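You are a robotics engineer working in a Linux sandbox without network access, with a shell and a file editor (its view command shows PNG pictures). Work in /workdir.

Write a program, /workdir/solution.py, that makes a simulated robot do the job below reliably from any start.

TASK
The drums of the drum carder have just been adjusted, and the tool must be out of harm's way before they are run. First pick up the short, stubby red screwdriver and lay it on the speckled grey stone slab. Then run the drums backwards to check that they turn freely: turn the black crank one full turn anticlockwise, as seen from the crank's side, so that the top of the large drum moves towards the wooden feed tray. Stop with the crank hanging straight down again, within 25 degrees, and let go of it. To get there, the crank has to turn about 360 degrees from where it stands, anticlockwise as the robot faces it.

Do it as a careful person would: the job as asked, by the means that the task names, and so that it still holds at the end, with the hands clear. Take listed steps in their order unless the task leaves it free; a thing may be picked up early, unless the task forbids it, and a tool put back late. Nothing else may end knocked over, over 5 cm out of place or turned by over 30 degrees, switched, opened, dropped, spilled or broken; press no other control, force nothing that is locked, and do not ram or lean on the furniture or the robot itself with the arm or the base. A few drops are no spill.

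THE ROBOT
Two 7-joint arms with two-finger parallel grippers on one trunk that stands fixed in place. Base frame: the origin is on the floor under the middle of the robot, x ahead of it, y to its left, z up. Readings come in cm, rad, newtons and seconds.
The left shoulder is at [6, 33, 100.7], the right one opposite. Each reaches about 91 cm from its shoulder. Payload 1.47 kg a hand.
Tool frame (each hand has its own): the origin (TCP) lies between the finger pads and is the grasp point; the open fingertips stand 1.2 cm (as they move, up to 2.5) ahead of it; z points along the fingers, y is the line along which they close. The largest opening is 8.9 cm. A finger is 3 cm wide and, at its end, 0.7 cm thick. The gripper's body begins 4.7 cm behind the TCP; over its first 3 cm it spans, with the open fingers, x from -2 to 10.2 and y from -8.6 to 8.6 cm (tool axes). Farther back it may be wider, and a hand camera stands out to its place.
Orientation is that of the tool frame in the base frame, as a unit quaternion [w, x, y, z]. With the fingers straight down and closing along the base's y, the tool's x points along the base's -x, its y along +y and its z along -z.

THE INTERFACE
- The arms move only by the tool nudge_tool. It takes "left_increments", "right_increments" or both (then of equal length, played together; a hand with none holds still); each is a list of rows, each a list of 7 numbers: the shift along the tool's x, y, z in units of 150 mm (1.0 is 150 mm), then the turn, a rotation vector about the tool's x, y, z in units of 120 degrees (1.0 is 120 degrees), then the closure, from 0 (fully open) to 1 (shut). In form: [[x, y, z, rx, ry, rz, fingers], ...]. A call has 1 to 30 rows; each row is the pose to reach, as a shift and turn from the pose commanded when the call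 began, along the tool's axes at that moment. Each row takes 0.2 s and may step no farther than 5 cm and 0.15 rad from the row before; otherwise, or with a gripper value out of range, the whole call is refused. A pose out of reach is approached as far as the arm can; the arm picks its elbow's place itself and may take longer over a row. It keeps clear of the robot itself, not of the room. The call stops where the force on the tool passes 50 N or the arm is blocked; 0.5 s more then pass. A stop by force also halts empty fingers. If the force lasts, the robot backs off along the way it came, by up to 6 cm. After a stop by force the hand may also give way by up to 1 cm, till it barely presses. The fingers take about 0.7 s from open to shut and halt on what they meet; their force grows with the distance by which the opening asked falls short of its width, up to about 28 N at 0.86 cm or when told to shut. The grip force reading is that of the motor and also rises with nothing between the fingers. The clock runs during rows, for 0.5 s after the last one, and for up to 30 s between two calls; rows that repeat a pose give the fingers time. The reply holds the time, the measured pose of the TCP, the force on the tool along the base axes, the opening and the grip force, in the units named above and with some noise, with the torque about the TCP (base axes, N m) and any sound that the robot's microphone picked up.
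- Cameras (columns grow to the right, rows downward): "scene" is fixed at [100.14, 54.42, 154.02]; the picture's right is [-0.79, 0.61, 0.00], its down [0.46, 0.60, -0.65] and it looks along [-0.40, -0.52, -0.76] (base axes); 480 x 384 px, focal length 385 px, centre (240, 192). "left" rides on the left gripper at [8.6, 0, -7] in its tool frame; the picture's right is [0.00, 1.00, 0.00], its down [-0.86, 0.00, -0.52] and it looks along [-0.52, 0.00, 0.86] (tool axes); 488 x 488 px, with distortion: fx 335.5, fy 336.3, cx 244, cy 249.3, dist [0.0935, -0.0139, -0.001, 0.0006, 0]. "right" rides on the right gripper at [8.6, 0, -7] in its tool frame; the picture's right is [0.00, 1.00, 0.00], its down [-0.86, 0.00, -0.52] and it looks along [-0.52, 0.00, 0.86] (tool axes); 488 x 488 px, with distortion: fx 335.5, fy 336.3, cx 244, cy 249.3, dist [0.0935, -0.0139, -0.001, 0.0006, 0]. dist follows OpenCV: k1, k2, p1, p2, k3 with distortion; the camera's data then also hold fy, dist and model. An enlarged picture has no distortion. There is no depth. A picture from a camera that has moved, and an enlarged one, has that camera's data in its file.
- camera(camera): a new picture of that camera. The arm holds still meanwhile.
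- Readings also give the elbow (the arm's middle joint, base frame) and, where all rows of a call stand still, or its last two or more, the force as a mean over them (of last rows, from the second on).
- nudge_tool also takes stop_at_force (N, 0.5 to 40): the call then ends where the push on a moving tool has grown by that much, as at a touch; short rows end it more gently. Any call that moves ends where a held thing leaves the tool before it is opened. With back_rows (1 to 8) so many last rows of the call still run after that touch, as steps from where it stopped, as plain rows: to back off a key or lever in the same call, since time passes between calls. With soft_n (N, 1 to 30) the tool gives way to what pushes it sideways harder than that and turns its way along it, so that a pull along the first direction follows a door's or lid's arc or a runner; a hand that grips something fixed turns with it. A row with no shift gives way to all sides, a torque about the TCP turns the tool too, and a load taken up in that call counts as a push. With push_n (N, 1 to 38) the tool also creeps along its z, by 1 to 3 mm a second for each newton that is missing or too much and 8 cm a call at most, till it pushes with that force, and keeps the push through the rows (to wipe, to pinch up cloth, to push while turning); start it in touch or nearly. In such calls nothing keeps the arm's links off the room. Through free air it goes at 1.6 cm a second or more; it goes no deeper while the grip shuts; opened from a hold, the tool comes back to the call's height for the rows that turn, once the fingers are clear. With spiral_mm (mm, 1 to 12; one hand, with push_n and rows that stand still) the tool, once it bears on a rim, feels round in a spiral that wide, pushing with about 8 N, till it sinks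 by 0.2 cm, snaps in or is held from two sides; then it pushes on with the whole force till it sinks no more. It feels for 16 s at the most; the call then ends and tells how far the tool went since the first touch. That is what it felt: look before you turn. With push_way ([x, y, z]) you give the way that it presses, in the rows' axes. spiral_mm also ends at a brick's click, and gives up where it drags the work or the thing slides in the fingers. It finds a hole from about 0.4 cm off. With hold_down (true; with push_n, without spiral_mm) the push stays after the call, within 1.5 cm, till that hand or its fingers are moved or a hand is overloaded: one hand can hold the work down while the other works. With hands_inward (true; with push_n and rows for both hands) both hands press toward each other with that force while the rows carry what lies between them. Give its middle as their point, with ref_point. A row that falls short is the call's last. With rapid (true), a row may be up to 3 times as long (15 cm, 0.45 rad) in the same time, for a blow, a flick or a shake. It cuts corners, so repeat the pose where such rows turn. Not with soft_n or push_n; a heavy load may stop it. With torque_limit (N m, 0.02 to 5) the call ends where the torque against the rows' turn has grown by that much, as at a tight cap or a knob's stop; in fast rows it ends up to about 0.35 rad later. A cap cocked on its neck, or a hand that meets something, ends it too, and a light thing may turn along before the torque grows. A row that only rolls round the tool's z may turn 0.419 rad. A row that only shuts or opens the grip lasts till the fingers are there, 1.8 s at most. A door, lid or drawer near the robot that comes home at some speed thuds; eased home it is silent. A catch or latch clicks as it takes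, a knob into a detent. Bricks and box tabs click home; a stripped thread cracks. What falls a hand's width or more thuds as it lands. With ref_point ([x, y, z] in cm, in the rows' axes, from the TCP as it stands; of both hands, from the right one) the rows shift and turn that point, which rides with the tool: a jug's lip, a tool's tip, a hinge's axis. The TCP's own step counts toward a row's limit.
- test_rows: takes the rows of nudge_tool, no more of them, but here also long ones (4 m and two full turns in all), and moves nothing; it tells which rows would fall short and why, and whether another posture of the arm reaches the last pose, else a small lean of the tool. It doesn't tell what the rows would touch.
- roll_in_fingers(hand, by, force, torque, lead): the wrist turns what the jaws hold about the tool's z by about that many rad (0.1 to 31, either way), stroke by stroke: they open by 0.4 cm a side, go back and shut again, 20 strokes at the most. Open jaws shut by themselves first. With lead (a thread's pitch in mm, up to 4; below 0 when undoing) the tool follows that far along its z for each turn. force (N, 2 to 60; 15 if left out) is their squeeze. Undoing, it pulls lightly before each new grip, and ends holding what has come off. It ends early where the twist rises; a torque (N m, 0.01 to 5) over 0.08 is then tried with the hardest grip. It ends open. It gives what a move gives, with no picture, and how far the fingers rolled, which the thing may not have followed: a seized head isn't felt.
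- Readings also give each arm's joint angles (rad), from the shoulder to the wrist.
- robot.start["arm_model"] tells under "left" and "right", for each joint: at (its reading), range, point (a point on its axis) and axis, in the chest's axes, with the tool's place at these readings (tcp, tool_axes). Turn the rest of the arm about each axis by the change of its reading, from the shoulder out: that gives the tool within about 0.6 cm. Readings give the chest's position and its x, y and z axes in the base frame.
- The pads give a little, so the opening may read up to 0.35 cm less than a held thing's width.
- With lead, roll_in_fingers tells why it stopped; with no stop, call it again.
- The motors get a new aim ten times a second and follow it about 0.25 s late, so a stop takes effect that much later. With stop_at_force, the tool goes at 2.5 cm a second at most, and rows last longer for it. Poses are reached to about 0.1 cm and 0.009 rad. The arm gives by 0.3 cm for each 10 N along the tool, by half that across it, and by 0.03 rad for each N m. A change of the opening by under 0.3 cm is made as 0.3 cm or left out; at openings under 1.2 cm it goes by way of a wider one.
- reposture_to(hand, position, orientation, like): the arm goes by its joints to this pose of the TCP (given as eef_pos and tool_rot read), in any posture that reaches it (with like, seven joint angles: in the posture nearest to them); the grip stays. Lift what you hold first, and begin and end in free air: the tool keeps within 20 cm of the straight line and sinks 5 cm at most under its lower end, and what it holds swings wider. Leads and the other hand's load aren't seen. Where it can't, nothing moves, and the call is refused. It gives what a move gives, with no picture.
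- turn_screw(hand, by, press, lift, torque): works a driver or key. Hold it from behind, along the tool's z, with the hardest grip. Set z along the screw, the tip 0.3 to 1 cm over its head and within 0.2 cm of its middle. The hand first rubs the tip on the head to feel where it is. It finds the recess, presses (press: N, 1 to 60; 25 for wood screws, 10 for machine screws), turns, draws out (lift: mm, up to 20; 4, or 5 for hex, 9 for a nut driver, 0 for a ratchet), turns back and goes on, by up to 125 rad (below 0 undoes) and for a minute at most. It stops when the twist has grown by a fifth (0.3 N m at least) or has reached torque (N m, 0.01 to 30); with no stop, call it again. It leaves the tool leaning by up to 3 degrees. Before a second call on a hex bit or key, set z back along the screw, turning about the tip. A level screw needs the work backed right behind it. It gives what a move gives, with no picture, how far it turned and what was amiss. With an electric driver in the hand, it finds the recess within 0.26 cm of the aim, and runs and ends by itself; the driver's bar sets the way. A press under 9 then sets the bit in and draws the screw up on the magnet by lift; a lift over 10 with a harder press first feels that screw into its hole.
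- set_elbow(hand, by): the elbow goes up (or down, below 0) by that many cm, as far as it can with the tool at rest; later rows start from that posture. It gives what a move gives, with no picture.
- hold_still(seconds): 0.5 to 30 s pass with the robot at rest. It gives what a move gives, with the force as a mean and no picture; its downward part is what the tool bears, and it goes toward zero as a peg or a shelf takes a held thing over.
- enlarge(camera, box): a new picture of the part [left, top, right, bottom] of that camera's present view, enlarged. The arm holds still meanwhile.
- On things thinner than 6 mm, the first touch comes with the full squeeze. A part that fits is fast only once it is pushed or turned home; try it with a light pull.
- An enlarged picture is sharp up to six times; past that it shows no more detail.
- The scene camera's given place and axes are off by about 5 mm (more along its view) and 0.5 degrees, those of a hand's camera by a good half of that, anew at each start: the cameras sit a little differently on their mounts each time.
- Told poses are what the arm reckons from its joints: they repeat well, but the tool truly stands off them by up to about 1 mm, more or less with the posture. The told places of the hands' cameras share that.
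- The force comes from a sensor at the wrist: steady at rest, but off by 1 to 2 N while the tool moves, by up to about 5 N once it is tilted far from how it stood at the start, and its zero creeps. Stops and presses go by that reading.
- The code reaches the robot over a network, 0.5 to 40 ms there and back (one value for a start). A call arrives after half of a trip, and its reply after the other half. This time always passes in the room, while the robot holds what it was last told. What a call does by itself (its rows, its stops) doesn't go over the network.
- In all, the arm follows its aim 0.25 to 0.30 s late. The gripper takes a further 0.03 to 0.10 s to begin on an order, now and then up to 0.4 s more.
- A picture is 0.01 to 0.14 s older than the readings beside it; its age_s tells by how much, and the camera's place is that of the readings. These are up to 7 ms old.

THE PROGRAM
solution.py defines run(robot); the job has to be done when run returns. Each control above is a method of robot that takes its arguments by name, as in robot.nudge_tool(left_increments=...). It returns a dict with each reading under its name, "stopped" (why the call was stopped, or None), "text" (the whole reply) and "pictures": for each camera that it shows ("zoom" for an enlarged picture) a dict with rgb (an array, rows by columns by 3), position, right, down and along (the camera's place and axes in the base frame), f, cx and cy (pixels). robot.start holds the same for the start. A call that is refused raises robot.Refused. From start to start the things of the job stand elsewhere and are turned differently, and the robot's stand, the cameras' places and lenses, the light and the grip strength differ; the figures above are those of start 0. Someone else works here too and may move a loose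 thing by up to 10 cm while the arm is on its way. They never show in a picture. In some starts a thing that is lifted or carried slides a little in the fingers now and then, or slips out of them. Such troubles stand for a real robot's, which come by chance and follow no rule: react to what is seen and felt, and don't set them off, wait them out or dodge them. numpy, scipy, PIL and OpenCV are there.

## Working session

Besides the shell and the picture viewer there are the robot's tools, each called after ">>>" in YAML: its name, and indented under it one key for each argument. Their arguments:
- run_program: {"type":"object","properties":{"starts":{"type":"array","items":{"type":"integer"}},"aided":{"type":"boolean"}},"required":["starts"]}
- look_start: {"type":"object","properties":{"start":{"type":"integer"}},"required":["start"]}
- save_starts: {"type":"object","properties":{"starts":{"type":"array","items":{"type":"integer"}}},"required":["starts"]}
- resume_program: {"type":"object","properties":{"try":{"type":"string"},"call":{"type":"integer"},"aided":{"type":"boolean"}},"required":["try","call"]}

Start 0 reads:
clock: 0.0
left_eef_pos: [41.65, 20.15, 105.59]
left_tool_rot: [0.0, 0.0, 1.0, 0.0]
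left_force: [0.0, 0.0, 0.0]
left_moment: [0.0, 0.0, 0.0]
left_width: 8.88
left_gripper_force: 0.0
left_joint angles: [1.25, -0.483, -0.721, 2.115, -0.316, 1.41, -2.501]
left_elbow: [6.1, 43.68, 128.51]
right_eef_pos: [44.54, -20.75, 105.51]
right_tool_rot: [0.0, 0.0, 1.0, 0.0]
right_force: [0.0, 0.0, 0.0]
right_moment: [0.0, 0.0, 0.0]
right_width: 8.88
right_gripper_force: 0.0
right_joint angles: [1.557, -0.548, -0.977, 2.028, -0.45, 1.454, -2.433]
right_elbow: [10.19, -45.81, 127.2]
chest position: [-0.0, -0.01, 100.71]
chest axes: [[1.0, 0.0, 0.0], [0.0, 1.0, 0.0], [0.0, 0.0, 1.0]]
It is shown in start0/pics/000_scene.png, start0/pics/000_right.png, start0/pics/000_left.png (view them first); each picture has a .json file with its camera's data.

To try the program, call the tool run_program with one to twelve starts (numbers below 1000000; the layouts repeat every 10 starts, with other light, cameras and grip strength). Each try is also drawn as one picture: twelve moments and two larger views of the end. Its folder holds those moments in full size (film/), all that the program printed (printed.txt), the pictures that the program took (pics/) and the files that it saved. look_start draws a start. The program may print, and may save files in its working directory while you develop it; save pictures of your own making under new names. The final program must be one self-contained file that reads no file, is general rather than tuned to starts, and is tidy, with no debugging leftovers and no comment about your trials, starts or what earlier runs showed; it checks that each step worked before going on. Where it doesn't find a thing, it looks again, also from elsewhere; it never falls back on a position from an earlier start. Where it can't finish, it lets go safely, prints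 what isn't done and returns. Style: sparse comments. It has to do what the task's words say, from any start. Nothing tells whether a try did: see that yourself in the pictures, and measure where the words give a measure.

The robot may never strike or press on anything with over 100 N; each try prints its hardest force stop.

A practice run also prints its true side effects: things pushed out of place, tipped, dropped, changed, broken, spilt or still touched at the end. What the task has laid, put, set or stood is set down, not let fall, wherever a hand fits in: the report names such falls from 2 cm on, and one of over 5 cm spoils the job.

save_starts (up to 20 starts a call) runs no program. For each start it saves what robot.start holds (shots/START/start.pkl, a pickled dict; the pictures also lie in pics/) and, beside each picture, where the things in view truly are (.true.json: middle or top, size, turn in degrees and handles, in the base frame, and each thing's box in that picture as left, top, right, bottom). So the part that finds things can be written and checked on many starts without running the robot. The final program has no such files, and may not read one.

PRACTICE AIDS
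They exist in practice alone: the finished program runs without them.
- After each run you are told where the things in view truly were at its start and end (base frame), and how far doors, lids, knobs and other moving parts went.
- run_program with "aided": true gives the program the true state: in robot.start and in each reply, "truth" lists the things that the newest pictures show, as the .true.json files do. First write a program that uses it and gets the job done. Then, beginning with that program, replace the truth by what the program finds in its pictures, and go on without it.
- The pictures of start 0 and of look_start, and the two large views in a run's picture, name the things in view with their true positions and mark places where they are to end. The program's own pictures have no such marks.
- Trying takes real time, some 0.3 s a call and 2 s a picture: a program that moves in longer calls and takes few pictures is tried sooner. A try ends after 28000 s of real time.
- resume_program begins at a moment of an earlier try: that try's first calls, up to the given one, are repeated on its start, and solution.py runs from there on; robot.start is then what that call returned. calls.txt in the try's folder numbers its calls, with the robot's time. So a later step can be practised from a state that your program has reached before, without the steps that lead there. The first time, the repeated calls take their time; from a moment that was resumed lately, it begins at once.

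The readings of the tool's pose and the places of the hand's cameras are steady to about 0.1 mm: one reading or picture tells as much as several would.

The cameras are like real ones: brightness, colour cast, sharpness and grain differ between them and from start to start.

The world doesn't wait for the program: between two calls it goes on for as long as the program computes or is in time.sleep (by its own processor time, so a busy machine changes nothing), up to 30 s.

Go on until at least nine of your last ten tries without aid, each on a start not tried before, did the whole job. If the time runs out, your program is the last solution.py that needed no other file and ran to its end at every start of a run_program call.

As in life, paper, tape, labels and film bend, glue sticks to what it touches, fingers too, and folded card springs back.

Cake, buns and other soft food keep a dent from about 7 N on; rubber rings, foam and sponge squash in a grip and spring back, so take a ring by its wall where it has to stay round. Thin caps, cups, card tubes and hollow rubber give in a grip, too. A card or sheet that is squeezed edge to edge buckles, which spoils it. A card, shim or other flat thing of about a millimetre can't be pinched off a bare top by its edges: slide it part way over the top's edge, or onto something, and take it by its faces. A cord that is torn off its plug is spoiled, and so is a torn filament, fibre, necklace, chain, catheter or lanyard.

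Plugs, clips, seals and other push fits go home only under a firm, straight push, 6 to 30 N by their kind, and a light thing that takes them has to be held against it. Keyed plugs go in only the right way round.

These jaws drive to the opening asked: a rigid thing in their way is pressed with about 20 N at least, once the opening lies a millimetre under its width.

```bash
cd /workdir; ls -laR . | head -50; cat start0/pics/*.json; nproc; python3 -c "import cv2, scipy, numpy; print(cv2.__version__, scipy.__version__, numpy.__version__)"
```

```text
.:
total 16
drwxr-xr-x  4 agent agent 4096 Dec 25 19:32 .
drwxr-xr-x 22 root  root  4096 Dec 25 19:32 ..
drwxr-xr-x  2 agent agent 4096 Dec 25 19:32 pics
drwxr-xr-x  3 agent agent 4096 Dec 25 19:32 start0

./pics:
total 8
drwxr-xr-x 2 agent agent 4096 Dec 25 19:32 .
drwxr-xr-x 4 agent agent 4096 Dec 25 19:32 ..

./start0:
total 12
drwxr-xr-x 3 agent agent 4096 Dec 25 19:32 .
drwxr-xr-x 4 agent agent 4096 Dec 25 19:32 ..
drwxr-xr-x 2 agent agent 4096 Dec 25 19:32 pics

./start0/pics:
total 1060
drwxr-xr-x 2 agent agent   4096 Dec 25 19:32 .
drwxr-xr-x 3 agent agent   4096 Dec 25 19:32 ..
-rw-r--r-- 1 agent agent    272 Jan  1  1970 000_left.json
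-rw-r--r-- 1 agent agent 387718 Jan  1  1970 000_left.png
-rw-r--r-- 1 agent agent    270 Jan  1  1970 000_right.json
-rw-r--r-- 1 agent agent 348146 Jan  1  1970 000_right.png
-rw-r--r-- 1 agent agent    196 Jan  1  1970 000_scene.json
-rw-r--r-- 1 agent agent 325443 Jan  1  1970 000_scene.png
{"position": [33.08, 20.13, 112.57], "right": [0.0005, 1.0, -0.0019], "down": [0.8562, 0.0006, 0.5167], "along": [0.5167, -0.0018, -0.8562], "f": 335.5, "cx": 244.0, "cy": 249.3, "fy": 336.3, "dist": [0.0935, -0.0139, -0.001, 0.0006, 0], "model": "radial", "age_s": 0.047}{"position": [36.0, -20.81, 112.54], "right": [0.0003, 1.0, -0.001], "down": [0.8565, 0.0002, 0.5162], "along": [0.5162, -0.001, -0.8565], "f": 335.5, "cx": 244.0, "cy": 249.3, "fy": 336.3, "dist": [0.0935, -0.0139, -0.001, 0.0006, 0], "model": "radial", "age_s": 0.031}{"position": [100.14, 54.42, 154.02], "right": [-0.7909, 0.612, 0.0], "down": [0.4636, 0.5991, -0.6528], "along": [-0.3995, -0.5162, -0.7576], "f": 384.6, "cx": 240.0, "cy": 192.0, "age_s": 0.029}2
4.12.0 1.16.1 2.3.5
```

View /workdir/start0/pics/000_scene.png

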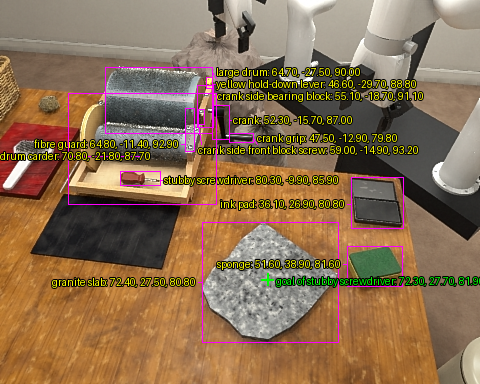

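View /workdir/start0/pics/000_right.png

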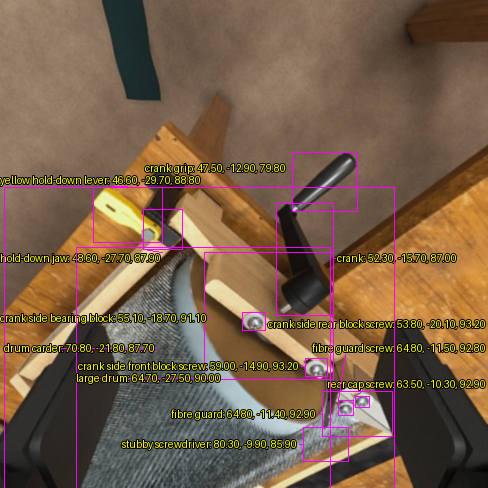

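View /workdir/start0/pics/000_left.png

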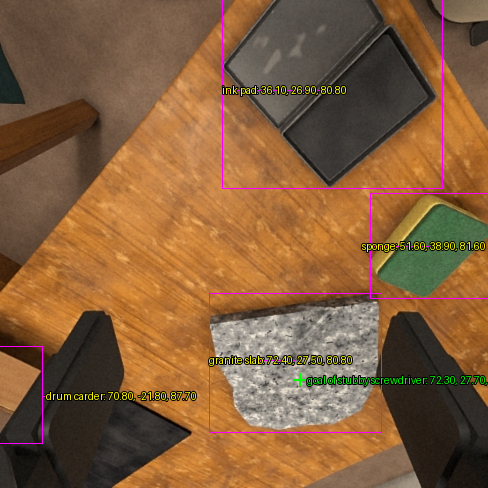

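>>> save_starts:
  starts: [0,1,2,3,4,5,6,7,8,9,10,11,12,13,14,15,16,17,18,19]

```text
shots/0: start.pkl, pics/000_scene.true.json, pics/000_right.true.json, pics/000_left.true.json
shots/1: start.pkl, pics/000_scene.true.json, pics/000_right.true.json, pics/000_left.true.json
shots/2: start.pkl, pics/000_scene.true.json, pics/000_right.true.json, pics/000_left.true.json
shots/3: start.pkl, pics/000_scene.true.json, pics/000_right.true.json, pics/000_left.true.json
shots/4: start.pkl, pics/000_scene.true.json, pics/000_right.true.json, pics/000_left.true.json
shots/5: start.pkl, pics/000_scene.true.json, pics/000_right.true.json, pics/000_left.true.json
shots/6: start.pkl, pics/000_scene.true.json, pics/000_right.true.json, pics/000_left.true.json
shots/7: start.pkl, pics/000_scene.true.json, pics/000_right.true.json, pics/000_left.true.json
shots/8: start.pkl, pics/000_scene.true.json, pics/000_right.true.json, pics/000_left.true.json
shots/9: start.pkl, pics/000_scene.true.json, pics/000_right.true.json, pics/000_left.true.json
shots/10: start.pkl, pics/000_scene.true.json, pics/000_right.true.json, pics/000_left.true.json
shots/11: start.pkl, pics/000_scene.true.json, pics/000_right.true.json, pics/000_left.true.json
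shots/12: start.pkl, pics/000_scene.true.json, pics/000_right.true.json, pics/000_left.true.json
shots/13: start.pkl, pics/000_scene.true.json, pics/000_right.true.json, pics/000_left.true.json
shots/14: start.pkl, pics/000_scene.true.json, pics/000_right.true.json, pics/000_left.true.json
shots/15: start.pkl, pics/000_scene.true.json, pics/000_right.true.json, pics/000_left.true.json
shots/16: start.pkl, pics/000_scene.true.json, pics/000_right.true.json, pics/000_left.true.json
shots/17: start.pkl, pics/000_scene.true.json, pics/000_right.true.json, pics/000_left.true.json
shots/18: start.pkl, pics/000_scene.true.json, pics/000_right.true.json, pics/000_left.true.json
shots/19: start.pkl, pics/000_scene.true.json, pics/000_right.true.json, pics/000_left.true.json
```

```bash
cd /workdir; ls shots/0 shots/0/pics; cat shots/0/pics/000_scene.true.json; echo; cat shots/0/pics/000_right.true.json; python3 -c "
import pickle
s=pickle.load(open('shots/0/start.pkl','rb'))
for k,v in s.items():
    if k=='pictures':
        for c,p in v.items(): print(c,{a:(b if a!='rgb' else b.shape) for a,b in p.items()})
    else: print(k,':',v)
"
```

```text
shots/0:
pics
start.pkl

shots/0/pics:
000_left.json
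000_left.png
000_left.true.json
000_right.json
000_right.png
000_right.true.json
000_scene.json
000_scene.png
000_scene.true.json
{"time_s": 0.0, "things": [{"name": "stubby screwdriver", "centre": [80.3, -9.9, 85.9], "size": [9.5, 3.1, 2.7], "yaw": 135.0, "tilt": 0, "foot_top_z": [84.6, 87.3], "box": [120, 171, 160, 185]}, {"name": "granite slab", "centre": [72.4, 27.5, 80.8], "size": [23.2, 21.1, 1.6], "yaw": 11.0, "tilt": 0, "foot_top_z": [80.0, 81.6], "box": [202, 222, 338, 342]}, {"name": "crank", "centre": [52.3, -15.7, 87.0], "handles": [[47.6, -12.9, 79.8]], "moves": "turns", "axis": [0.7, -0.71, 0.0], "pivot": [53.0, -15.6, 90.0], "now": 0.0, "shut_open": [0.0, 360.0], "box": [212, 105, 229, 139]}, {"name": "crank side rear block screw", "centre": [53.8, -20.1, 93.2], "moves": "turns", "axis": [0.0, 0.0, 1.0], "pivot": [53.8, -20.0, 93.1], "now": -0.0, "shut_open": [0.0, 360.0]}, {"name": "crank side bearing block", "centre": [55.1, -18.7, 91.1], "handles": [[51.4, -22.3, 91.6]], "moves": "slides", "axis": [-0.71, -0.71, 0.0], "now": -0.08, "shut_open": [-0.2, 0.4], "box": [197, 85, 213, 127]}, {"name": "yellow hold-down lever", "centre": [46.6, -29.7, 88.8], "handles": [[45.9, -30.5, 88.9]], "moves": "turns", "axis": [0.0, 0.0, -1.0], "pivot": [48.1, -28.2, 88.9], "now": 0.0, "shut_open": [0.0, 90.0], "box": [206, 77, 212, 88]}, {"name": "hold-down jaw", "centre": [48.6, -27.7, 87.9], "moves": "slides", "axis": [0.0, 0.0, 1.0], "now": -0.01, "shut_open": [-0.1, 0.2]}, {"name": "crank side front block screw", "centre": [59.0, -14.9, 93.2], "moves": "turns", "axis": [0.0, 0.0, 1.0], "pivot": [59.0, -14.8, 93.1], "now": -0.0, "shut_open": [0.0, 360.0], "box": [198, 109, 204, 124]}, {"name": "rear cap screw", "centre": [63.5, -10.3, 92.9], "moves": "turns", "axis":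 [0.0, 0.0, 1.0], "pivot": [63.5, -10.3, 92.7], "now": -0.0, "shut_open": [0.0, 360.0]}, {"name": "fibre guard", "centre": [64.8, -11.4, 92.9], "handles": [[62.8, -13.9, 95.0]], "moves": "slides", "axis": [0.71, 0.71, 0.0], "now": 0.0, "shut_open": [0.0, 0.8], "box": [185, 108, 194, 151]}, {"name": "fibre guard screw", "centre": [64.8, -11.5, 92.8], "moves": "turns", "axis": [0.0, 0.0, 1.0], "pivot": [64.8, -11.5, 92.7], "now": -0.0, "shut_open": [0.0, 360.0]}, {"name": "large drum", "centre": [64.7, -27.5, 90.0], "moves": "turns", "axis": [0.7, -0.71, 0.0], "pivot": [64.6, -27.3, 90.0], "now": 0.0, "shut_open": [0.0, 360.0], "box": [105, 67, 212, 133]}, {"name": "ink pad", "centre": [36.1, 26.9, 80.8], "size": [11.0, 14.4, 1.6], "yaw": 135.0, "tilt": 0, "foot_top_z": [80.0, 81.6], "box": [351, 177, 403, 228]}, {"name": "crank grip", "centre": [47.5, -12.9, 79.8], "moves": "turns", "axis": [-0.7, 0.71, 0.0], "pivot": [47.6, -12.9, 79.8], "now": 0.0, "shut_open": [0.0, 360.0], "box": [229, 133, 253, 142]}, {"name": "sponge", "centre": [51.6, 38.9, 81.6], "corners": [[46.3, 38.1, 80.3], [54.4, 34.3, 80.3], [56.9, 39.7, 81.7], [48.8, 43.5, 82.9]], "top_z": 83.2, "box": [347, 246, 402, 286]}, {"name": "drum carder", "centre": [70.8, -21.8, 87.7], "size": [28.9, 39.8, 15.5], "yaw": 135.0, "tilt": 0, "foot_top_z": [80.0, 95.5], "box": [68, 93, 216, 204]}]}
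{"time_s": 0.0, "things": [{"name": "stubby screwdriver", "centre": [80.3, -9.9, 85.9], "size": [9.5, 3.1, 2.7], "yaw": 135.0, "tilt": 0, "foot_top_z": [84.6, 87.3], "box": [303, 427, 348, 461]}, {"name": "granite slab", "centre": [72.4, 27.5, 80.8], "size": [23.2, 21.1, 1.6], "yaw": 11.0, "tilt": 0, "foot_top_z": [80.0, 81.6]}, {"name": "crank", "centre": [52.3, -15.7, 87.0], "handles": [[47.6, -12.9, 79.8]], "moves": "turns", "axis": [0.7, -0.71, 0.0], "pivot": [53.0, -15.6, 90.0], "now": 0.0, "shut_open": [0.0, 360.0], "box": [276, 203, 333, 315]}, {"name": "crank side rear block screw", "centre": [53.8, -20.1, 93.2], "moves": "turns", "axis": [0.0, 0.0, 1.0], "pivot": [53.8, -20.0, 93.1], "now": -0.0, "shut_open": [0.0, 360.0], "box": [242, 312, 265, 330]}, {"name": "crank side bearing block", "centre": [55.1, -18.7, 91.1], "handles": [[51.4, -22.3, 91.6]], "moves": "slides", "axis": [-0.71, -0.71, 0.0], "now": -0.08, "shut_open": [-0.2, 0.4], "box": [204, 252, 333, 379]}, {"name": "yellow hold-down lever", "centre": [46.6, -29.7, 88.8], "handles": [[45.9, -30.5, 88.9]], "moves": "turns", "axis": [0.0, 0.0, -1.0], "pivot": [48.1, -28.2, 88.9], "now": 0.0, "shut_open": [0.0, 90.0], "box": [93, 187, 162, 242]}, {"name": "hold-down jaw", "centre": [48.6, -27.7, 87.9], "moves": "slides", "axis": [0.0, 0.0, 1.0], "now": -0.01, "shut_open": [-0.1, 0.2], "box": [143, 209, 182, 249]}, {"name": "crank side front block screw", "centre": [59.0, -14.9, 93.2], "moves": "turns", "axis": [0.0, 0.0, 1.0], "pivot": [59.0, -14.8, 93.1], "now": -0.0, "shut_open": [0.0, 360.0], "box": [305, 358, 327, 376]}, {"name": "rear cap screw", "centre": [63.5, -10.3, 92.9], "moves": "turns", "axis": [0.0, 0.0, 1.0], "pivot": [63.5, -10.3, 92.7], "now": -0.0, "shut_open": [0.0, 360.0], "box": [355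, 396, 369, 407]}, {"name": "fibre guard", "centre": [64.8, -11.4, 92.9], "handles": [[62.8, -13.9, 95.0]], "moves": "slides", "axis": [0.71, 0.71, 0.0], "now": 0.0, "shut_open": [0.0, 0.8], "box": [322, 391, 392, 436]}, {"name": "fibre guard screw", "centre": [64.8, -11.5, 92.8], "moves": "turns", "axis": [0.0, 0.0, 1.0], "pivot": [64.8, -11.5, 92.7], "now": -0.0, "shut_open": [0.0, 360.0], "box": [338, 400, 353, 415]}, {"name": "large drum", "centre": [64.7, -27.5, 90.0], "moves": "turns", "axis": [0.7, -0.71, 0.0], "pivot": [64.6, -27.3, 90.0], "now": 0.0, "shut_open": [0.0, 360.0], "box": [76, 247, 330, 503]}, {"name": "ink pad", "centre": [36.1, 26.9, 80.8], "size": [11.0, 14.4, 1.6], "yaw": 135.0, "tilt": 0, "foot_top_z": [80.0, 81.6]}, {"name": "crank grip", "centre": [47.5, -12.9, 79.8], "moves": "turns", "axis": [-0.7, 0.71, 0.0], "pivot": [47.6, -12.9, 79.8], "now": 0.0, "shut_open": [0.0, 360.0], "box": [292, 152, 357, 211]}, {"name": "sponge", "centre": [51.6, 38.9, 81.6], "corners": [[46.3, 38.1, 80.3], [54.4, 34.3, 80.3], [56.9, 39.7, 81.7], [48.8, 43.5, 82.9]], "top_z": 83.2}, {"name": "drum carder", "centre": [70.8, -21.8, 87.7], "size": [28.9, 39.8, 15.5], "yaw": 135.0, "tilt": 0, "foot_top_z": [80.0, 95.5], "box": [4, 187, 394, 504]}]}stopped : None
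text : clock: 0.0
left_eef_pos: [41.65, 20.15, 105.59]
left_tool_rot: [0.0, 0.0, 1.0, 0.0]
left_force: [0.0, 0.0, 0.0]
left_moment: [0.0, 0.0, 0.0]
left_width: 8.88
left_gripper_force: 0.0
left_joint angles: [1.25, -0.483, -0.721, 2.115, -0.316, 1.41, -2.501]
left_elbow: [6.1, 43.68, 128.51]
right_eef_pos: [44.54, -20.75, 105.51]
right_tool_rot: [0.0, 0.0, 1.0, 0.0]
right_force: [0.0, 0.0, 0.0]
right_moment: [0.0, 0.0, 0.0]
right_width: 8.88
right_gripper_force: 0.0
right_joint angles: [1.557, -0.548, -0.977, 2.028, -0.45, 1.454, -2.433]
right_elbow: [10.19, -45.81, 127.2]
chest position: [-0.0, -0.01, 100.71]
chest axes: [[1.0, 0.0, 0.0], [0.0, 1.0, 0.0], [0.0, 0.0, 1.0]]
clock : 0.0
left_eef_pos : [41.65, 20.15, 105.59]
left_tool_rot : [0.0, 0.0, 1.0, 0.0]
left_force : [0.0, 0.0, 0.0]
left_moment : [0.0, 0.0, 0.0]
left_width : 8.88
left_gripper_force : 0.0
left_joint angles : [1.25, -0.483, -0.721, 2.115, -0.316, 1.41, -2.501]
left_elbow : [6.1, 43.68, 128.51]
right_eef_pos : [44.54, -20.75, 105.51]
right_tool_rot : [0.0, 0.0, 1.0, 0.0]
right_force : [0.0, 0.0, 0.0]
right_moment : [0.0, 0.0, 0.0]
right_width : 8.88
right_gripper_force : 0.0
right_joint angles : [1.557, -0.548, -0.977, 2.028, -0.45, 1.454, -2.433]
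right_elbow : [10.19, -45.81, 127.2]
chest position : [-0.0, -0.01, 100.71]
chest axes : [[1.0, 0.0, 0.0], [0.0, 1.0, 0.0], [0.0, 0.0, 1.0]]
scene {'position': array([100.14,  54.42, 154.02]), 'right': array([-0.7909,  0.612 ,  0.    ]), 'down': array([ 0.4636,  0.5991, -0.6528]), 'along': array([-0.3995, -0.5162, -0.7576]), 'f': 384.6, 'cx': 240.0, 'cy': 192.0, 'age_s': 0.029, 'rgb': (384, 480, 3)}
right {'position': array([ 36.  , -20.81, 112.54]), 'right': array([ 3.e-04,  1.e+00, -1.e-03]), 'down': array([8.565e-01, 2.000e-04, 5.162e-01]), 'along': array([ 0.5162, -0.001 , -0.8565]), 'f': 335.5, 'cx': 244.0, 'cy': 249.3, 'fy': 336.3, 'dist': array([ 0.0935, -0.0139, -0.001 ,  0.0006,  0.    ]), 'model': 'radial', 'age_s': 0.031, 'rgb': (488, 488, 3)}
left {'position': array([ 33.08,  20.13, 112.57]), 'right': array([ 5.0e-04,  1.0e+00, -1.9e-03]), 'down': array([8.562e-01, 6.000e-04, 5.167e-01]), 'along': array([ 0.5167, -0.0018, -0.8562]), 'f': 335.5, 'cx': 244.0, 'cy': 249.3, 'fy': 336.3, 'dist': array([ 0.0935, -0.0139, -0.001 ,  0.0006,  0.    ]), 'model': 'radial', 'age_s': 0.047, 'rgb': (488, 488, 3)}
arm_model : {'left': {'at': [1.24948, -0.48363, -0.72047, 2.11569, -0.31573, 1.40953, -2.50018], 'range': [[-3.05433, 3.05433], [-2.02458, 2.05949], [-3.05433, 3.05433], [-0.05236, 3.15905], [-3.05433, 3.05433], [-1.65806, 3.10669], [-3.05433, 3.05433]], 'point': [[6.0, 33.0, 0.0], [6.0, 33.0, 0.0], [1.7, 45.93, 25.94], [6.09, 43.71, 27.77], [35.57, 24.71, 29.57], [35.57, 24.71, 29.57], [41.66, 20.16, 19.87]], 'axis': [[0.0, 0.0, -1.0], [0.9488, 0.3159, 0.0], [0.1469, -0.4412, -0.8853], [0.5286, 0.7915, -0.3068], [-0.7911, 0.5903, 0.16], [0.598, 0.8015, -0.0003], [-0.0002, 0.0006, 1.0]], 'slides': [False, False, False, False, False, False, False], 'tcp': [41.66, 20.16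, 4.89], 'tool_axes': [[-1.0, -0.0003, -0.0002], [-0.0003, 1.0, -0.0006], [0.0002, -0.0006, -1.0]]}, 'right': {'at': [1.55666, -0.54856, -0.97826, 2.02842, -0.45029, 1.45438, -2.43229], 'range': [[-3.05433, 3.05433], [-2.02458, 2.05949], [-3.05433, 3.05433], [-0.05236, 3.15905], [-3.05433, 3.05433], [-1.65806, 3.10669], [-3.05433, 3.05433]], 'point': [[6.0, -33.0, 0.0], [6.0, -33.0, 0.0], [5.78, -48.28, 25.0], [10.17, -45.84, 26.53], [38.79, -25.7, 29.49], [38.79, -25.7, 29.49], [44.55, -20.74, 19.8]], 'axis': [[0.0, 0.0, 1.0], [-0.9999, 0.0141, 0.0], [-0.0074, -0.5214, 0.8533], [-0.5484, 0.7156, 0.4326], [0.7534, 0.6473, -0.1158], [-0.6517, 0.7585, 0.0003], [0.0001, 0.0004, -1.0]], 'slides': [False, False, False, False, False, False, False], 'tcp': [44.56, -20.74, 4.82], 'tool_axes': [[-1.0, -0.0005, -0.0001], [-0.0005, 1.0, 0.0004], [0.0001, 0.0004, -1.0]]}}
```

```bash
cd /workdir; mkdir -p v; python3 -c "
import pickle, numpy as np, cv2
from PIL import Image
for name,rng in (('a',range(0,6)),('b',range(6,12))):
    ims=[]
    for i in rng:
        s=pickle.load(open(f'shots/{i}/start.pkl','rb'))
        im=s['pictures']['scene']['rgb'].copy()
        im=cv2.resize(im,None,fx=1.35,fy=1.35,interpolation=cv2.INTER_CUBIC)
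        cv2.putText(im,str(i),(5,25),0,0.8,(255,255,0),2)
        ims.append(im)
    Image.fromarray(np.vstack([np.hstack(ims[:3]),np.hstack(ims[3:])])).save(f'v/scene_{name}.png')
"
```

```text
(no output)
```

View /workdir/v/scene_a.png

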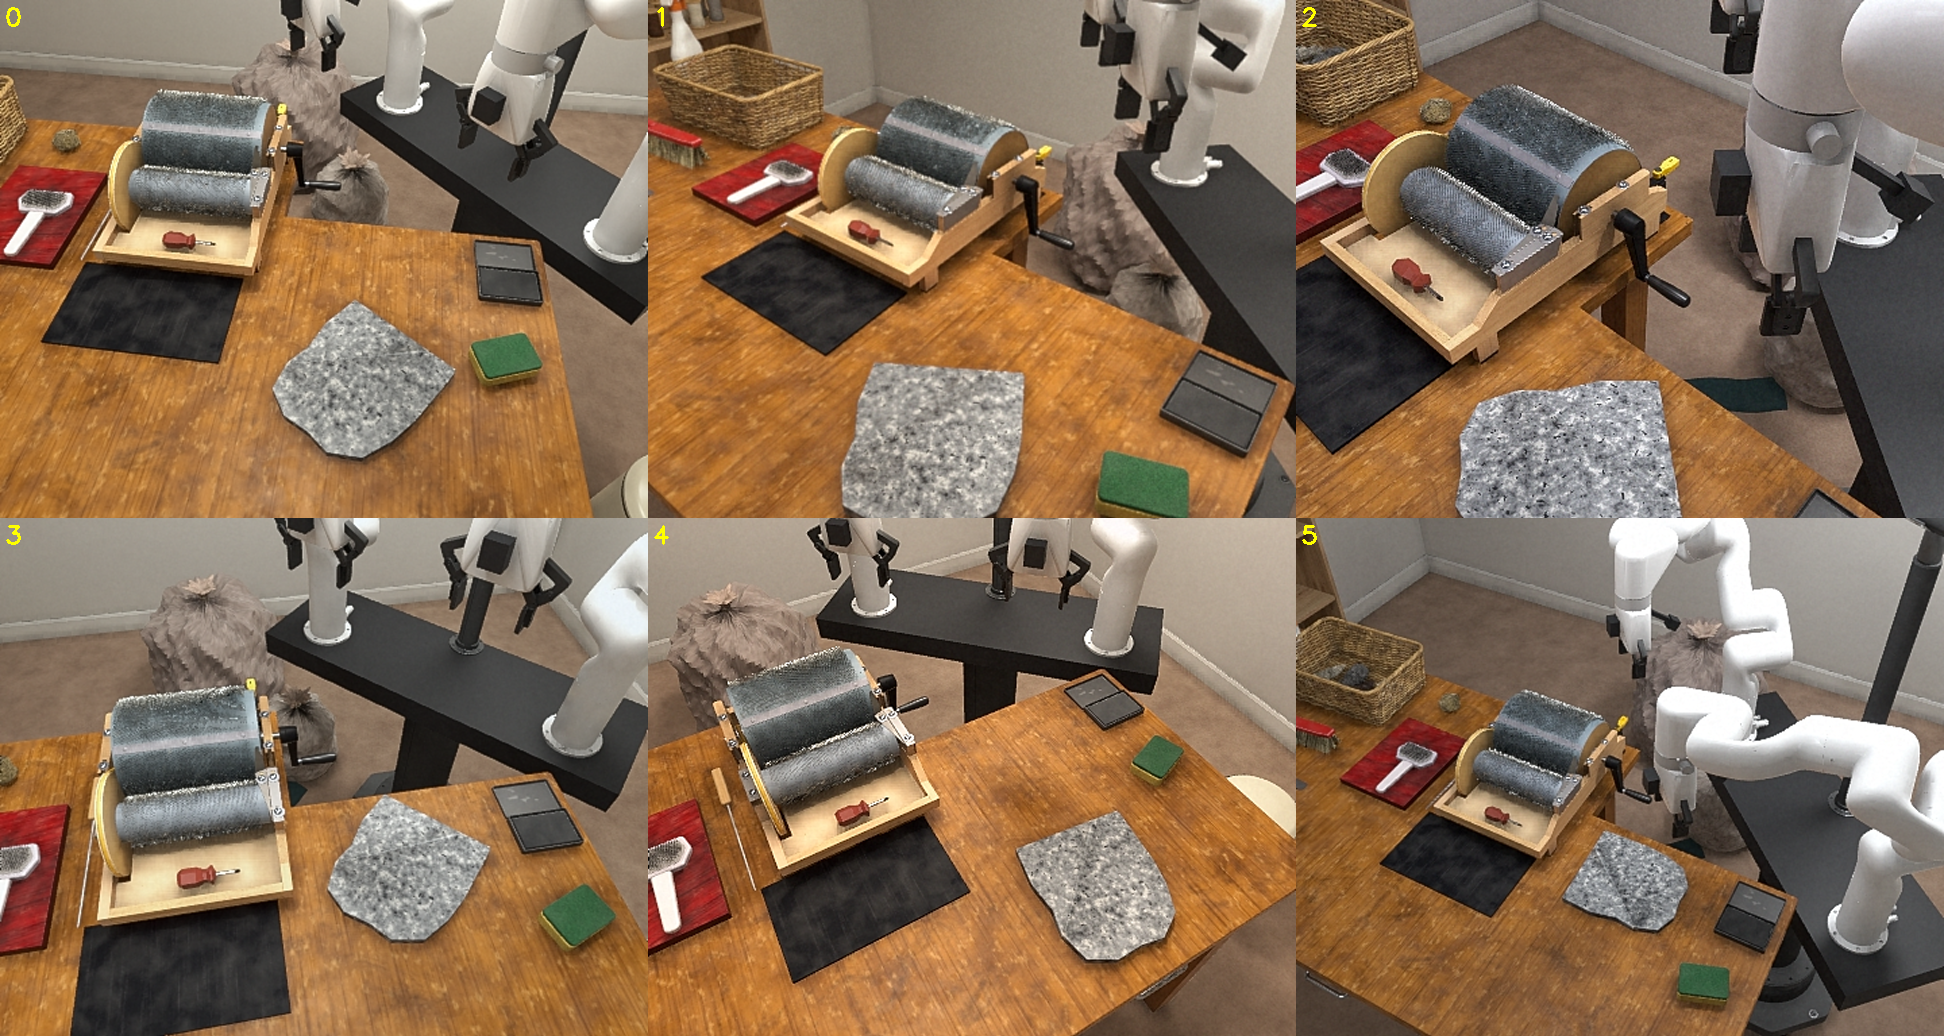

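View /workdir/v/scene_b.png

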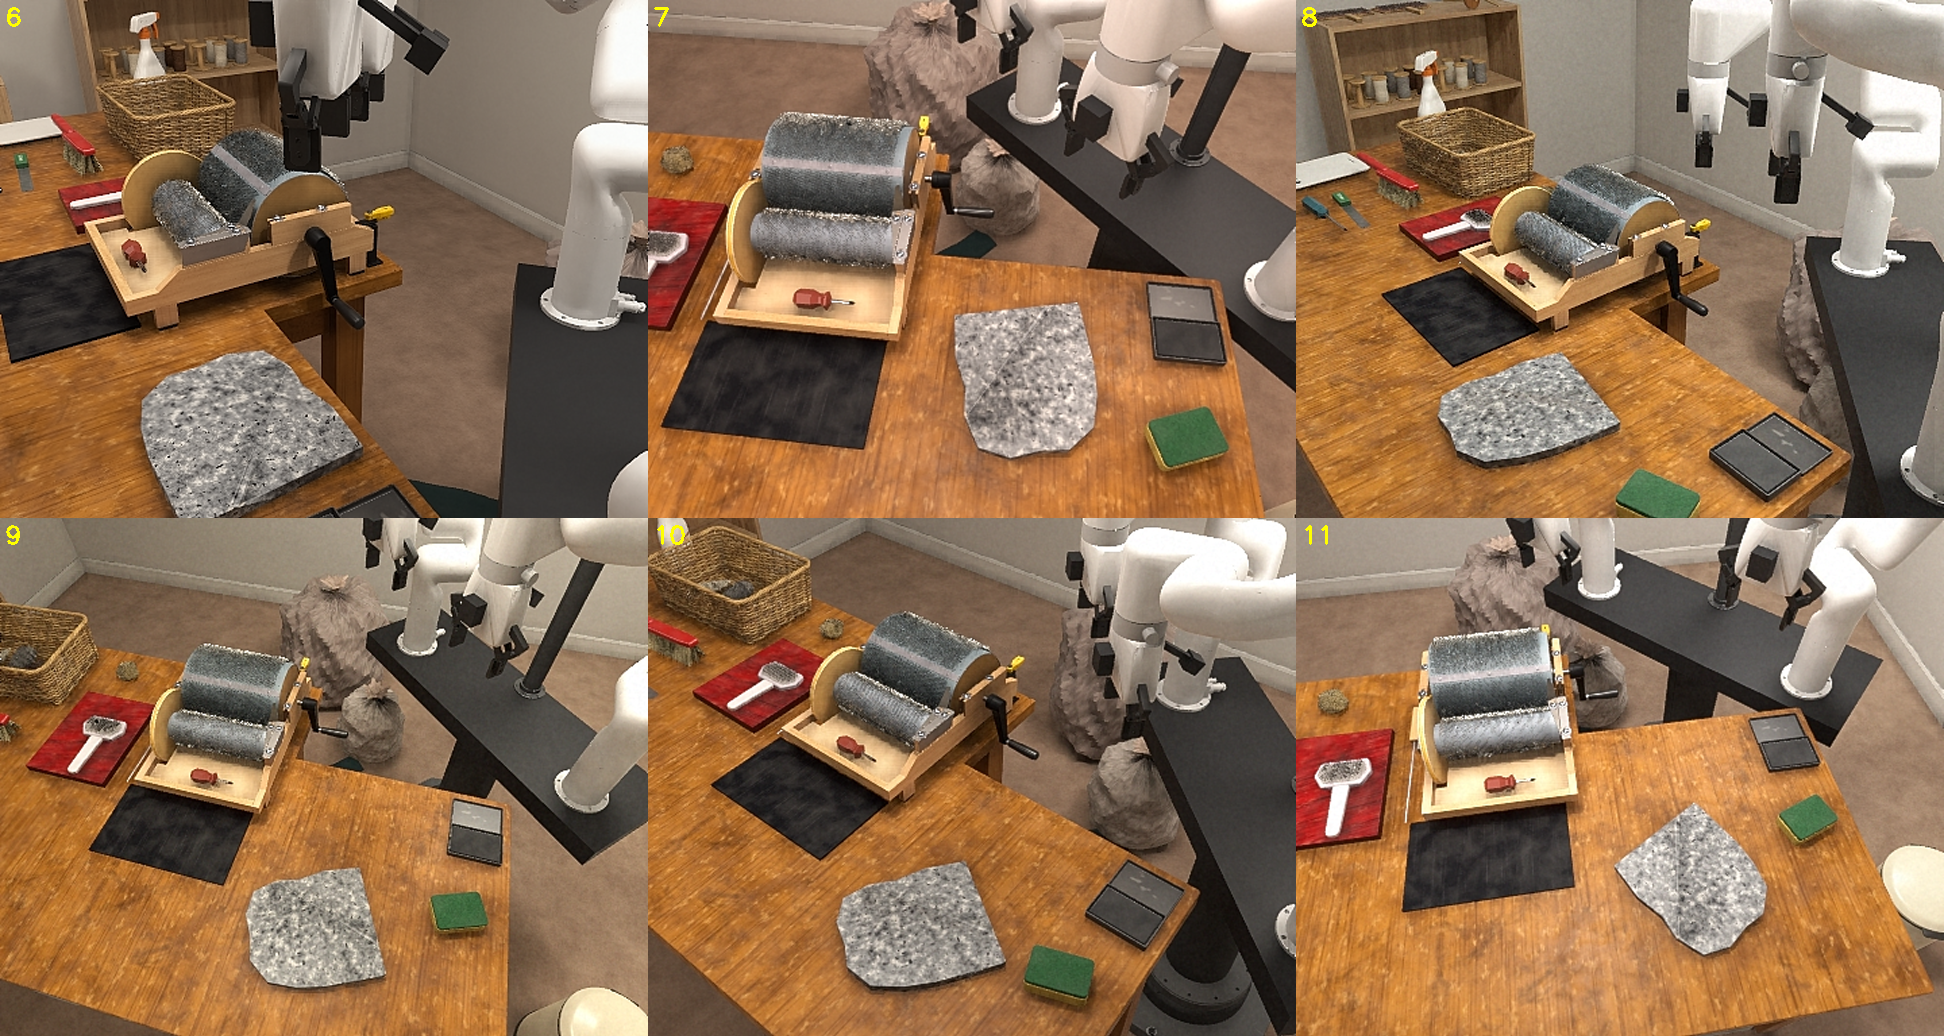

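```bash
cd /workdir; cat > tr.py <<'E'
import json,pickle,numpy as np
def truth(i):
    d={}
    for c in ('left','right','scene'):
        for t in json.load(open(f'shots/{i}/pics/000_{c}.true.json'))['things']:
            d[t['name']]=t
    return d
def start(i): return pickle.load(open(f'shots/{i}/start.pkl','rb'))
E
python3 -c "
from tr import *
for i in range(20):
    d=truth(i); s=start(i)
    print('---',i,'cam',s['pictures']['scene']['position'],s['pictures']['scene']['f'],'L',s['left_eef_pos'],'R',s['right_eef_pos'],s['chest position'])
    if i>=12: continue
    for n in ('stubby screwdriver','granite slab','drum carder'):
        t=d.get(n); print('  ',n,t and (t['centre'],t.get('size'),t.get('yaw'),t.get('tilt'),t.get('foot_top_z')))
    t=d.get('crank'); print('  crank',t['pivot'],t['axis'],t['handles'],t['now'])
    print('  ',[n for n in d if 'moves' not in d[n]])
"
```

```text
--- 0 cam [100.14  54.42 154.02] 384.6 L [41.65, 20.15, 105.59] R [44.54, -20.75, 105.51] [-0.0, -0.01, 100.71]
   stubby screwdriver ([80.3, -9.9, 85.9], [9.5, 3.1, 2.7], 135.0, 0, [84.6, 87.3])
   granite slab ([72.4, 27.5, 80.8], [23.2, 21.1, 1.6], 11.0, 0, [80.0, 81.6])
   drum carder ([70.8, -21.8, 87.7], [28.9, 39.8, 15.5], 135.0, 0, [80.0, 95.5])
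  crank [53.0, -15.6, 90.0] [0.7, -0.71, 0.0] [[47.6, -12.9, 79.8]] 0.0
   ['stubby screwdriver', 'granite slab', 'ink pad', 'sponge', 'drum carder']
--- 1 cam [ 72.5   85.92 142.89] 450.8 L [41.96, 19.56, 111.65] R [38.11, -8.82, 112.0] [0.0, 0.01, 100.7]
   stubby screwdriver ([76.8, 0.7, 85.9], [9.5, 3.1, 2.7], 135.0, 0, [84.6, 87.3])
   granite slab ([70.2, 39.1, 80.8], [23.2, 21.1, 1.6], 76.0, 0, [80.0, 81.6])
   drum carder ([67.3, -11.2, 87.7], [28.9, 39.8, 15.5], 135.0, 0, [80.0, 95.5])
  crank [49.5, -5.0, 90.0] [0.7, -0.71, 0.0] [[44.1, -2.3, 79.8]] 0.0
   ['stubby screwdriver', 'granite slab', 'ink pad', 'drum carder']
--- 2 cam [ 51.35  55.67 149.64] 511.2 L [36.5, 14.17, 108.72] R [34.95, -17.7, 114.27] [-0.01, -0.01, 100.7]
   stubby screwdriver ([73.2, -9.9, 85.9], [9.5, 3.1, 2.7], 135.0, 0, [84.6, 87.3])
   granite slab ([54.6, 14.3, 80.8], [23.2, 21.1, 1.6], 3.0, 0, [80.0, 81.6])
   drum carder None
  crank [45.9, -15.6, 90.0] [0.7, -0.71, 0.0] [[40.5, -12.9, 79.8]] 0.0
   ['stubby screwdriver', 'granite slab', 'ink pad', 'sponge']
--- 3 cam [ 98.46  31.58 154.97] 367.2 L [36.05, 15.32, 115.36] R [36.85, -13.23, 112.39] [-0.01, -0.0, 100.69]
   stubby screwdriver ([80.3, -2.8, 85.9], [9.5, 3.1, 2.7], 135.0, 0, [84.6, 87.3])
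   granite slab ([59.8, 20.3, 80.8], [23.2, 21.1, 1.6], 2.0, 0, [80.0, 81.6])
   drum carder ([70.8, -14.7, 87.7], [28.9, 39.8, 15.5], 135.0, 0, [80.0, 95.5])
  crank [53.0, -8.5, 90.0] [0.7, -0.71, 0.0] [[47.6, -5.9, 79.8]] 0.0
   ['stubby screwdriver', 'granite slab', 'ink pad', 'drum carder']
--- 4 cam [126.41  30.05 159.26] 391.5 L [42.73, 17.8, 107.48] R [43.63, -15.39, 107.08] [-0.01, -0.0, 100.71]
   stubby screwdriver ([80.3, -2.8, 85.9], [9.5, 3.1, 2.7], 135.0, 0, [84.6, 87.3])
   granite slab ([81.2, 38.9, 80.8], [23.2, 21.1, 1.6], 39.0, 0, [80.0, 81.6])
   drum carder ([70.8, -14.7, 87.7], [28.9, 39.8, 15.5], 135.0, 0, [80.0, 95.5])
  crank [53.0, -8.5, 90.0] [0.7, -0.71, 0.0] [[47.6, -5.9, 79.8]] 0.0
   ['stubby screwdriver', 'granite slab', 'ink pad', 'drum carder']
--- 5 cam [ 79.58  99.5  206.3 ] 527.5 L [43.72, 15.18, 104.97] R [38.36, -25.86, 110.48] [0.01, 0.0, 100.71]
   stubby screwdriver ([73.2, -9.9, 85.9], [9.5, 3.1, 2.7], 135.0, 0, [84.6, 87.3])
   granite slab ([50.2, 12.0, 80.8], [23.2, 21.1, 1.6], 138.0, 0, [80.0, 81.6])
   drum carder ([63.8, -21.8, 87.7], [28.9, 39.8, 15.5], 135.0, 0, [80.0, 95.5])
  crank [45.9, -15.6, 90.0] [0.7, -0.71, 0.0] [[40.5, -12.9, 79.8]] 0.0
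   ['stubby screwdriver', 'granite slab', 'ink pad', 'sponge', 'drum carder']
--- 6 cam [ 20.86  66.28 133.72] 482.8 L [37.49, 11.46, 114.87] R [40.8, -21.89, 109.31] [0.01, -0.02, 100.69]
   stubby screwdriver ([73.2, -9.9, 85.9], [9.5, 3.1, 2.7], 135.0, 0, [84.6, 87.3])
   granite slab ([47.1, 14.2, 80.8], [23.2, 21.1, 1.6], -42.0, 0, [80.0, 81.6])
   drum carder ([63.8, -21.8, 87.7], [28.9, 39.8, 15.5], 135.0, 0, [80.0, 95.5])
  crank [45.9, -15.6, 90.0] [0.7, -0.71, 0.0] [[40.5, -12.9, 79.8]] 0.0
   ['stubby screwdriver', 'granite slab', 'drum carder', 'ink pad']
--- 7 cam [ 81.33  36.53 156.93] 393.1 L [37.99, 9.5, 108.3] R [35.36, -16.75, 110.54] [0.0, -0.01, 100.71]
   stubby screwdriver ([73.2, -9.9, 85.9], [9.5, 3.1, 2.7], 135.0, 0, [84.6, 87.3])
   granite slab ([55.5, 18.0, 80.8], [23.2, 21.1, 1.6], 58.0, 0, [80.0, 81.6])
   drum carder ([63.8, -21.8, 87.7], [28.9, 39.8, 15.5], 135.0, 0, [80.0, 95.5])
  crank [45.9, -15.6, 90.0] [0.7, -0.71, 0.0] [[40.5, -12.9, 79.8]] 0.0
   ['stubby screwdriver', 'granite slab', 'ink pad', 'drum carder']
--- 8 cam [ 45.9  114.98 153.21] 527.5 L [33.04, 21.02, 115.69] R [43.49, -15.86, 106.15] [0.0, -0.01, 100.7]
   stubby screwdriver ([76.8, 0.7, 85.9], [9.5, 3.1, 2.7], 135.0, 0, [84.6, 87.3])
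   granite slab ([70.0, 32.5, 80.8], [23.2, 21.1, 1.6], 36.0, 0, [80.0, 81.6])
   drum carder ([67.3, -11.2, 87.7], [28.9, 39.8, 15.5], 135.0, 0, [80.0, 95.5])
  crank [49.5, -5.0, 90.0] [0.7, -0.71, 0.0] [[44.1, -2.3, 79.8]] 0.0
   ['stubby screwdriver', 'granite slab', 'drum carder', 'ink pad']
--- 9 cam [ 91.84  55.13 164.31] 331.6 L [36.82, 13.28, 114.25] R [35.81, -15.82, 114.84] [0.0, -0.02, 100.71]
   stubby screwdriver ([83.8, -6.3, 85.9], [9.5, 3.1, 2.7], 135.0, 0, [84.6, 87.3])
   granite slab ([80.4, 30.9, 80.8], [23.2, 21.1, 1.6], -20.0, 0, [80.0, 81.6])
   drum carder None
  crank [56.5, -12.1, 90.0] [0.7, -0.71, 0.0] [[51.1, -9.4, 79.8]] 0.0
   ['stubby screwdriver', 'granite slab', 'ink pad']
--- 10 cam [ 72.07  92.4  177.99] 527.5 L [37.82, 10.33, 107.78] R [36.16, -15.17, 108.65] [0.02, 0.0, 100.69]
   stubby screwdriver ([80.3, -9.9, 85.9], [9.5, 3.1, 2.7], 135.0, 0, [84.6, 87.3])
   granite slab ([72.4, 27.5, 80.8], [23.2, 21.1, 1.6], 11.0, 0, [80.0, 81.6])
   drum carder None
  crank [53.0, -15.6, 90.0] [0.7, -0.71, 0.0] [[47.6, -12.9, 79.8]] 0.0
   ['stubby screwdriver', 'granite slab', 'ink pad', 'sponge']
--- 11 cam [104.61  46.47 162.41] 355.5 L [38.26, 26.04, 112.82] R [43.6, -15.56, 106.74] [0.01, -0.0, 100.7]
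   stubby screwdriver ([76.8, 0.7, 85.9], [9.5, 3.1, 2.7], 135.0, 0, [84.6, 87.3])
   granite slab ([70.2, 39.1, 80.8], [23.2, 21.1, 1.6], 76.0, 0, [80.0, 81.6])
   drum carder ([67.3, -11.2, 87.7], [28.9, 39.8, 15.5], 135.0, 0, [80.0, 95.5])
  crank [49.5, -5.0, 90.0] [0.7, -0.71, 0.0] [[44.1, -2.3, 79.8]] 0.0
   ['stubby screwdriver', 'granite slab', 'drum carder']
--- 12 cam [ 64.83  63.48 137.63] 493.1 L [37.47, 11.28, 114.19] R [38.22, -26.09, 111.0] [-0.0, -0.02, 100.69]
--- 13 cam [109.97  40.62 138.85] 397.3 L [36.64, 13.7, 111.93] R [34.74, -18.12, 110.75] [0.02, -0.0, 100.7]
--- 14 cam [ 68.09  87.55 143.69] 462.2 L [35.92, 15.57, 113.2] R [36.71, -13.58, 113.95] [0.0, 0.02, 100.7]
--- 15 cam [ 90.57  31.3  152.18] 478.2 L [43.84, 14.89, 105.81] R [39.12, -24.62, 107.46] [0.0, 0.01, 100.68]
--- 16 cam [ 92.96  30.77 151.94] 463.8 L [43.88, 14.81, 105.36] R [41.84, -27.89, 109.0] [-0.02, 0.01, 100.71]
--- 17 cam [ 99.95  18.55 152.72] 413.3 L [38.24, 8.4, 108.41] R [39.45, -24.18, 110.09] [0.01, -0.01, 100.7]
--- 18 cam [ 82.71  75.89 142.83] 437.8 L [35.51, 16.54, 113.22] R [36.92, -13.0, 108.16] [-0.02, 0.01, 100.71]
--- 19 cam [124.47  41.57 151.02] 362.6 L [41.02, 21.41, 104.9] R [43.15, -16.75, 107.06] [0.01, -0.0, 100.69]
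```

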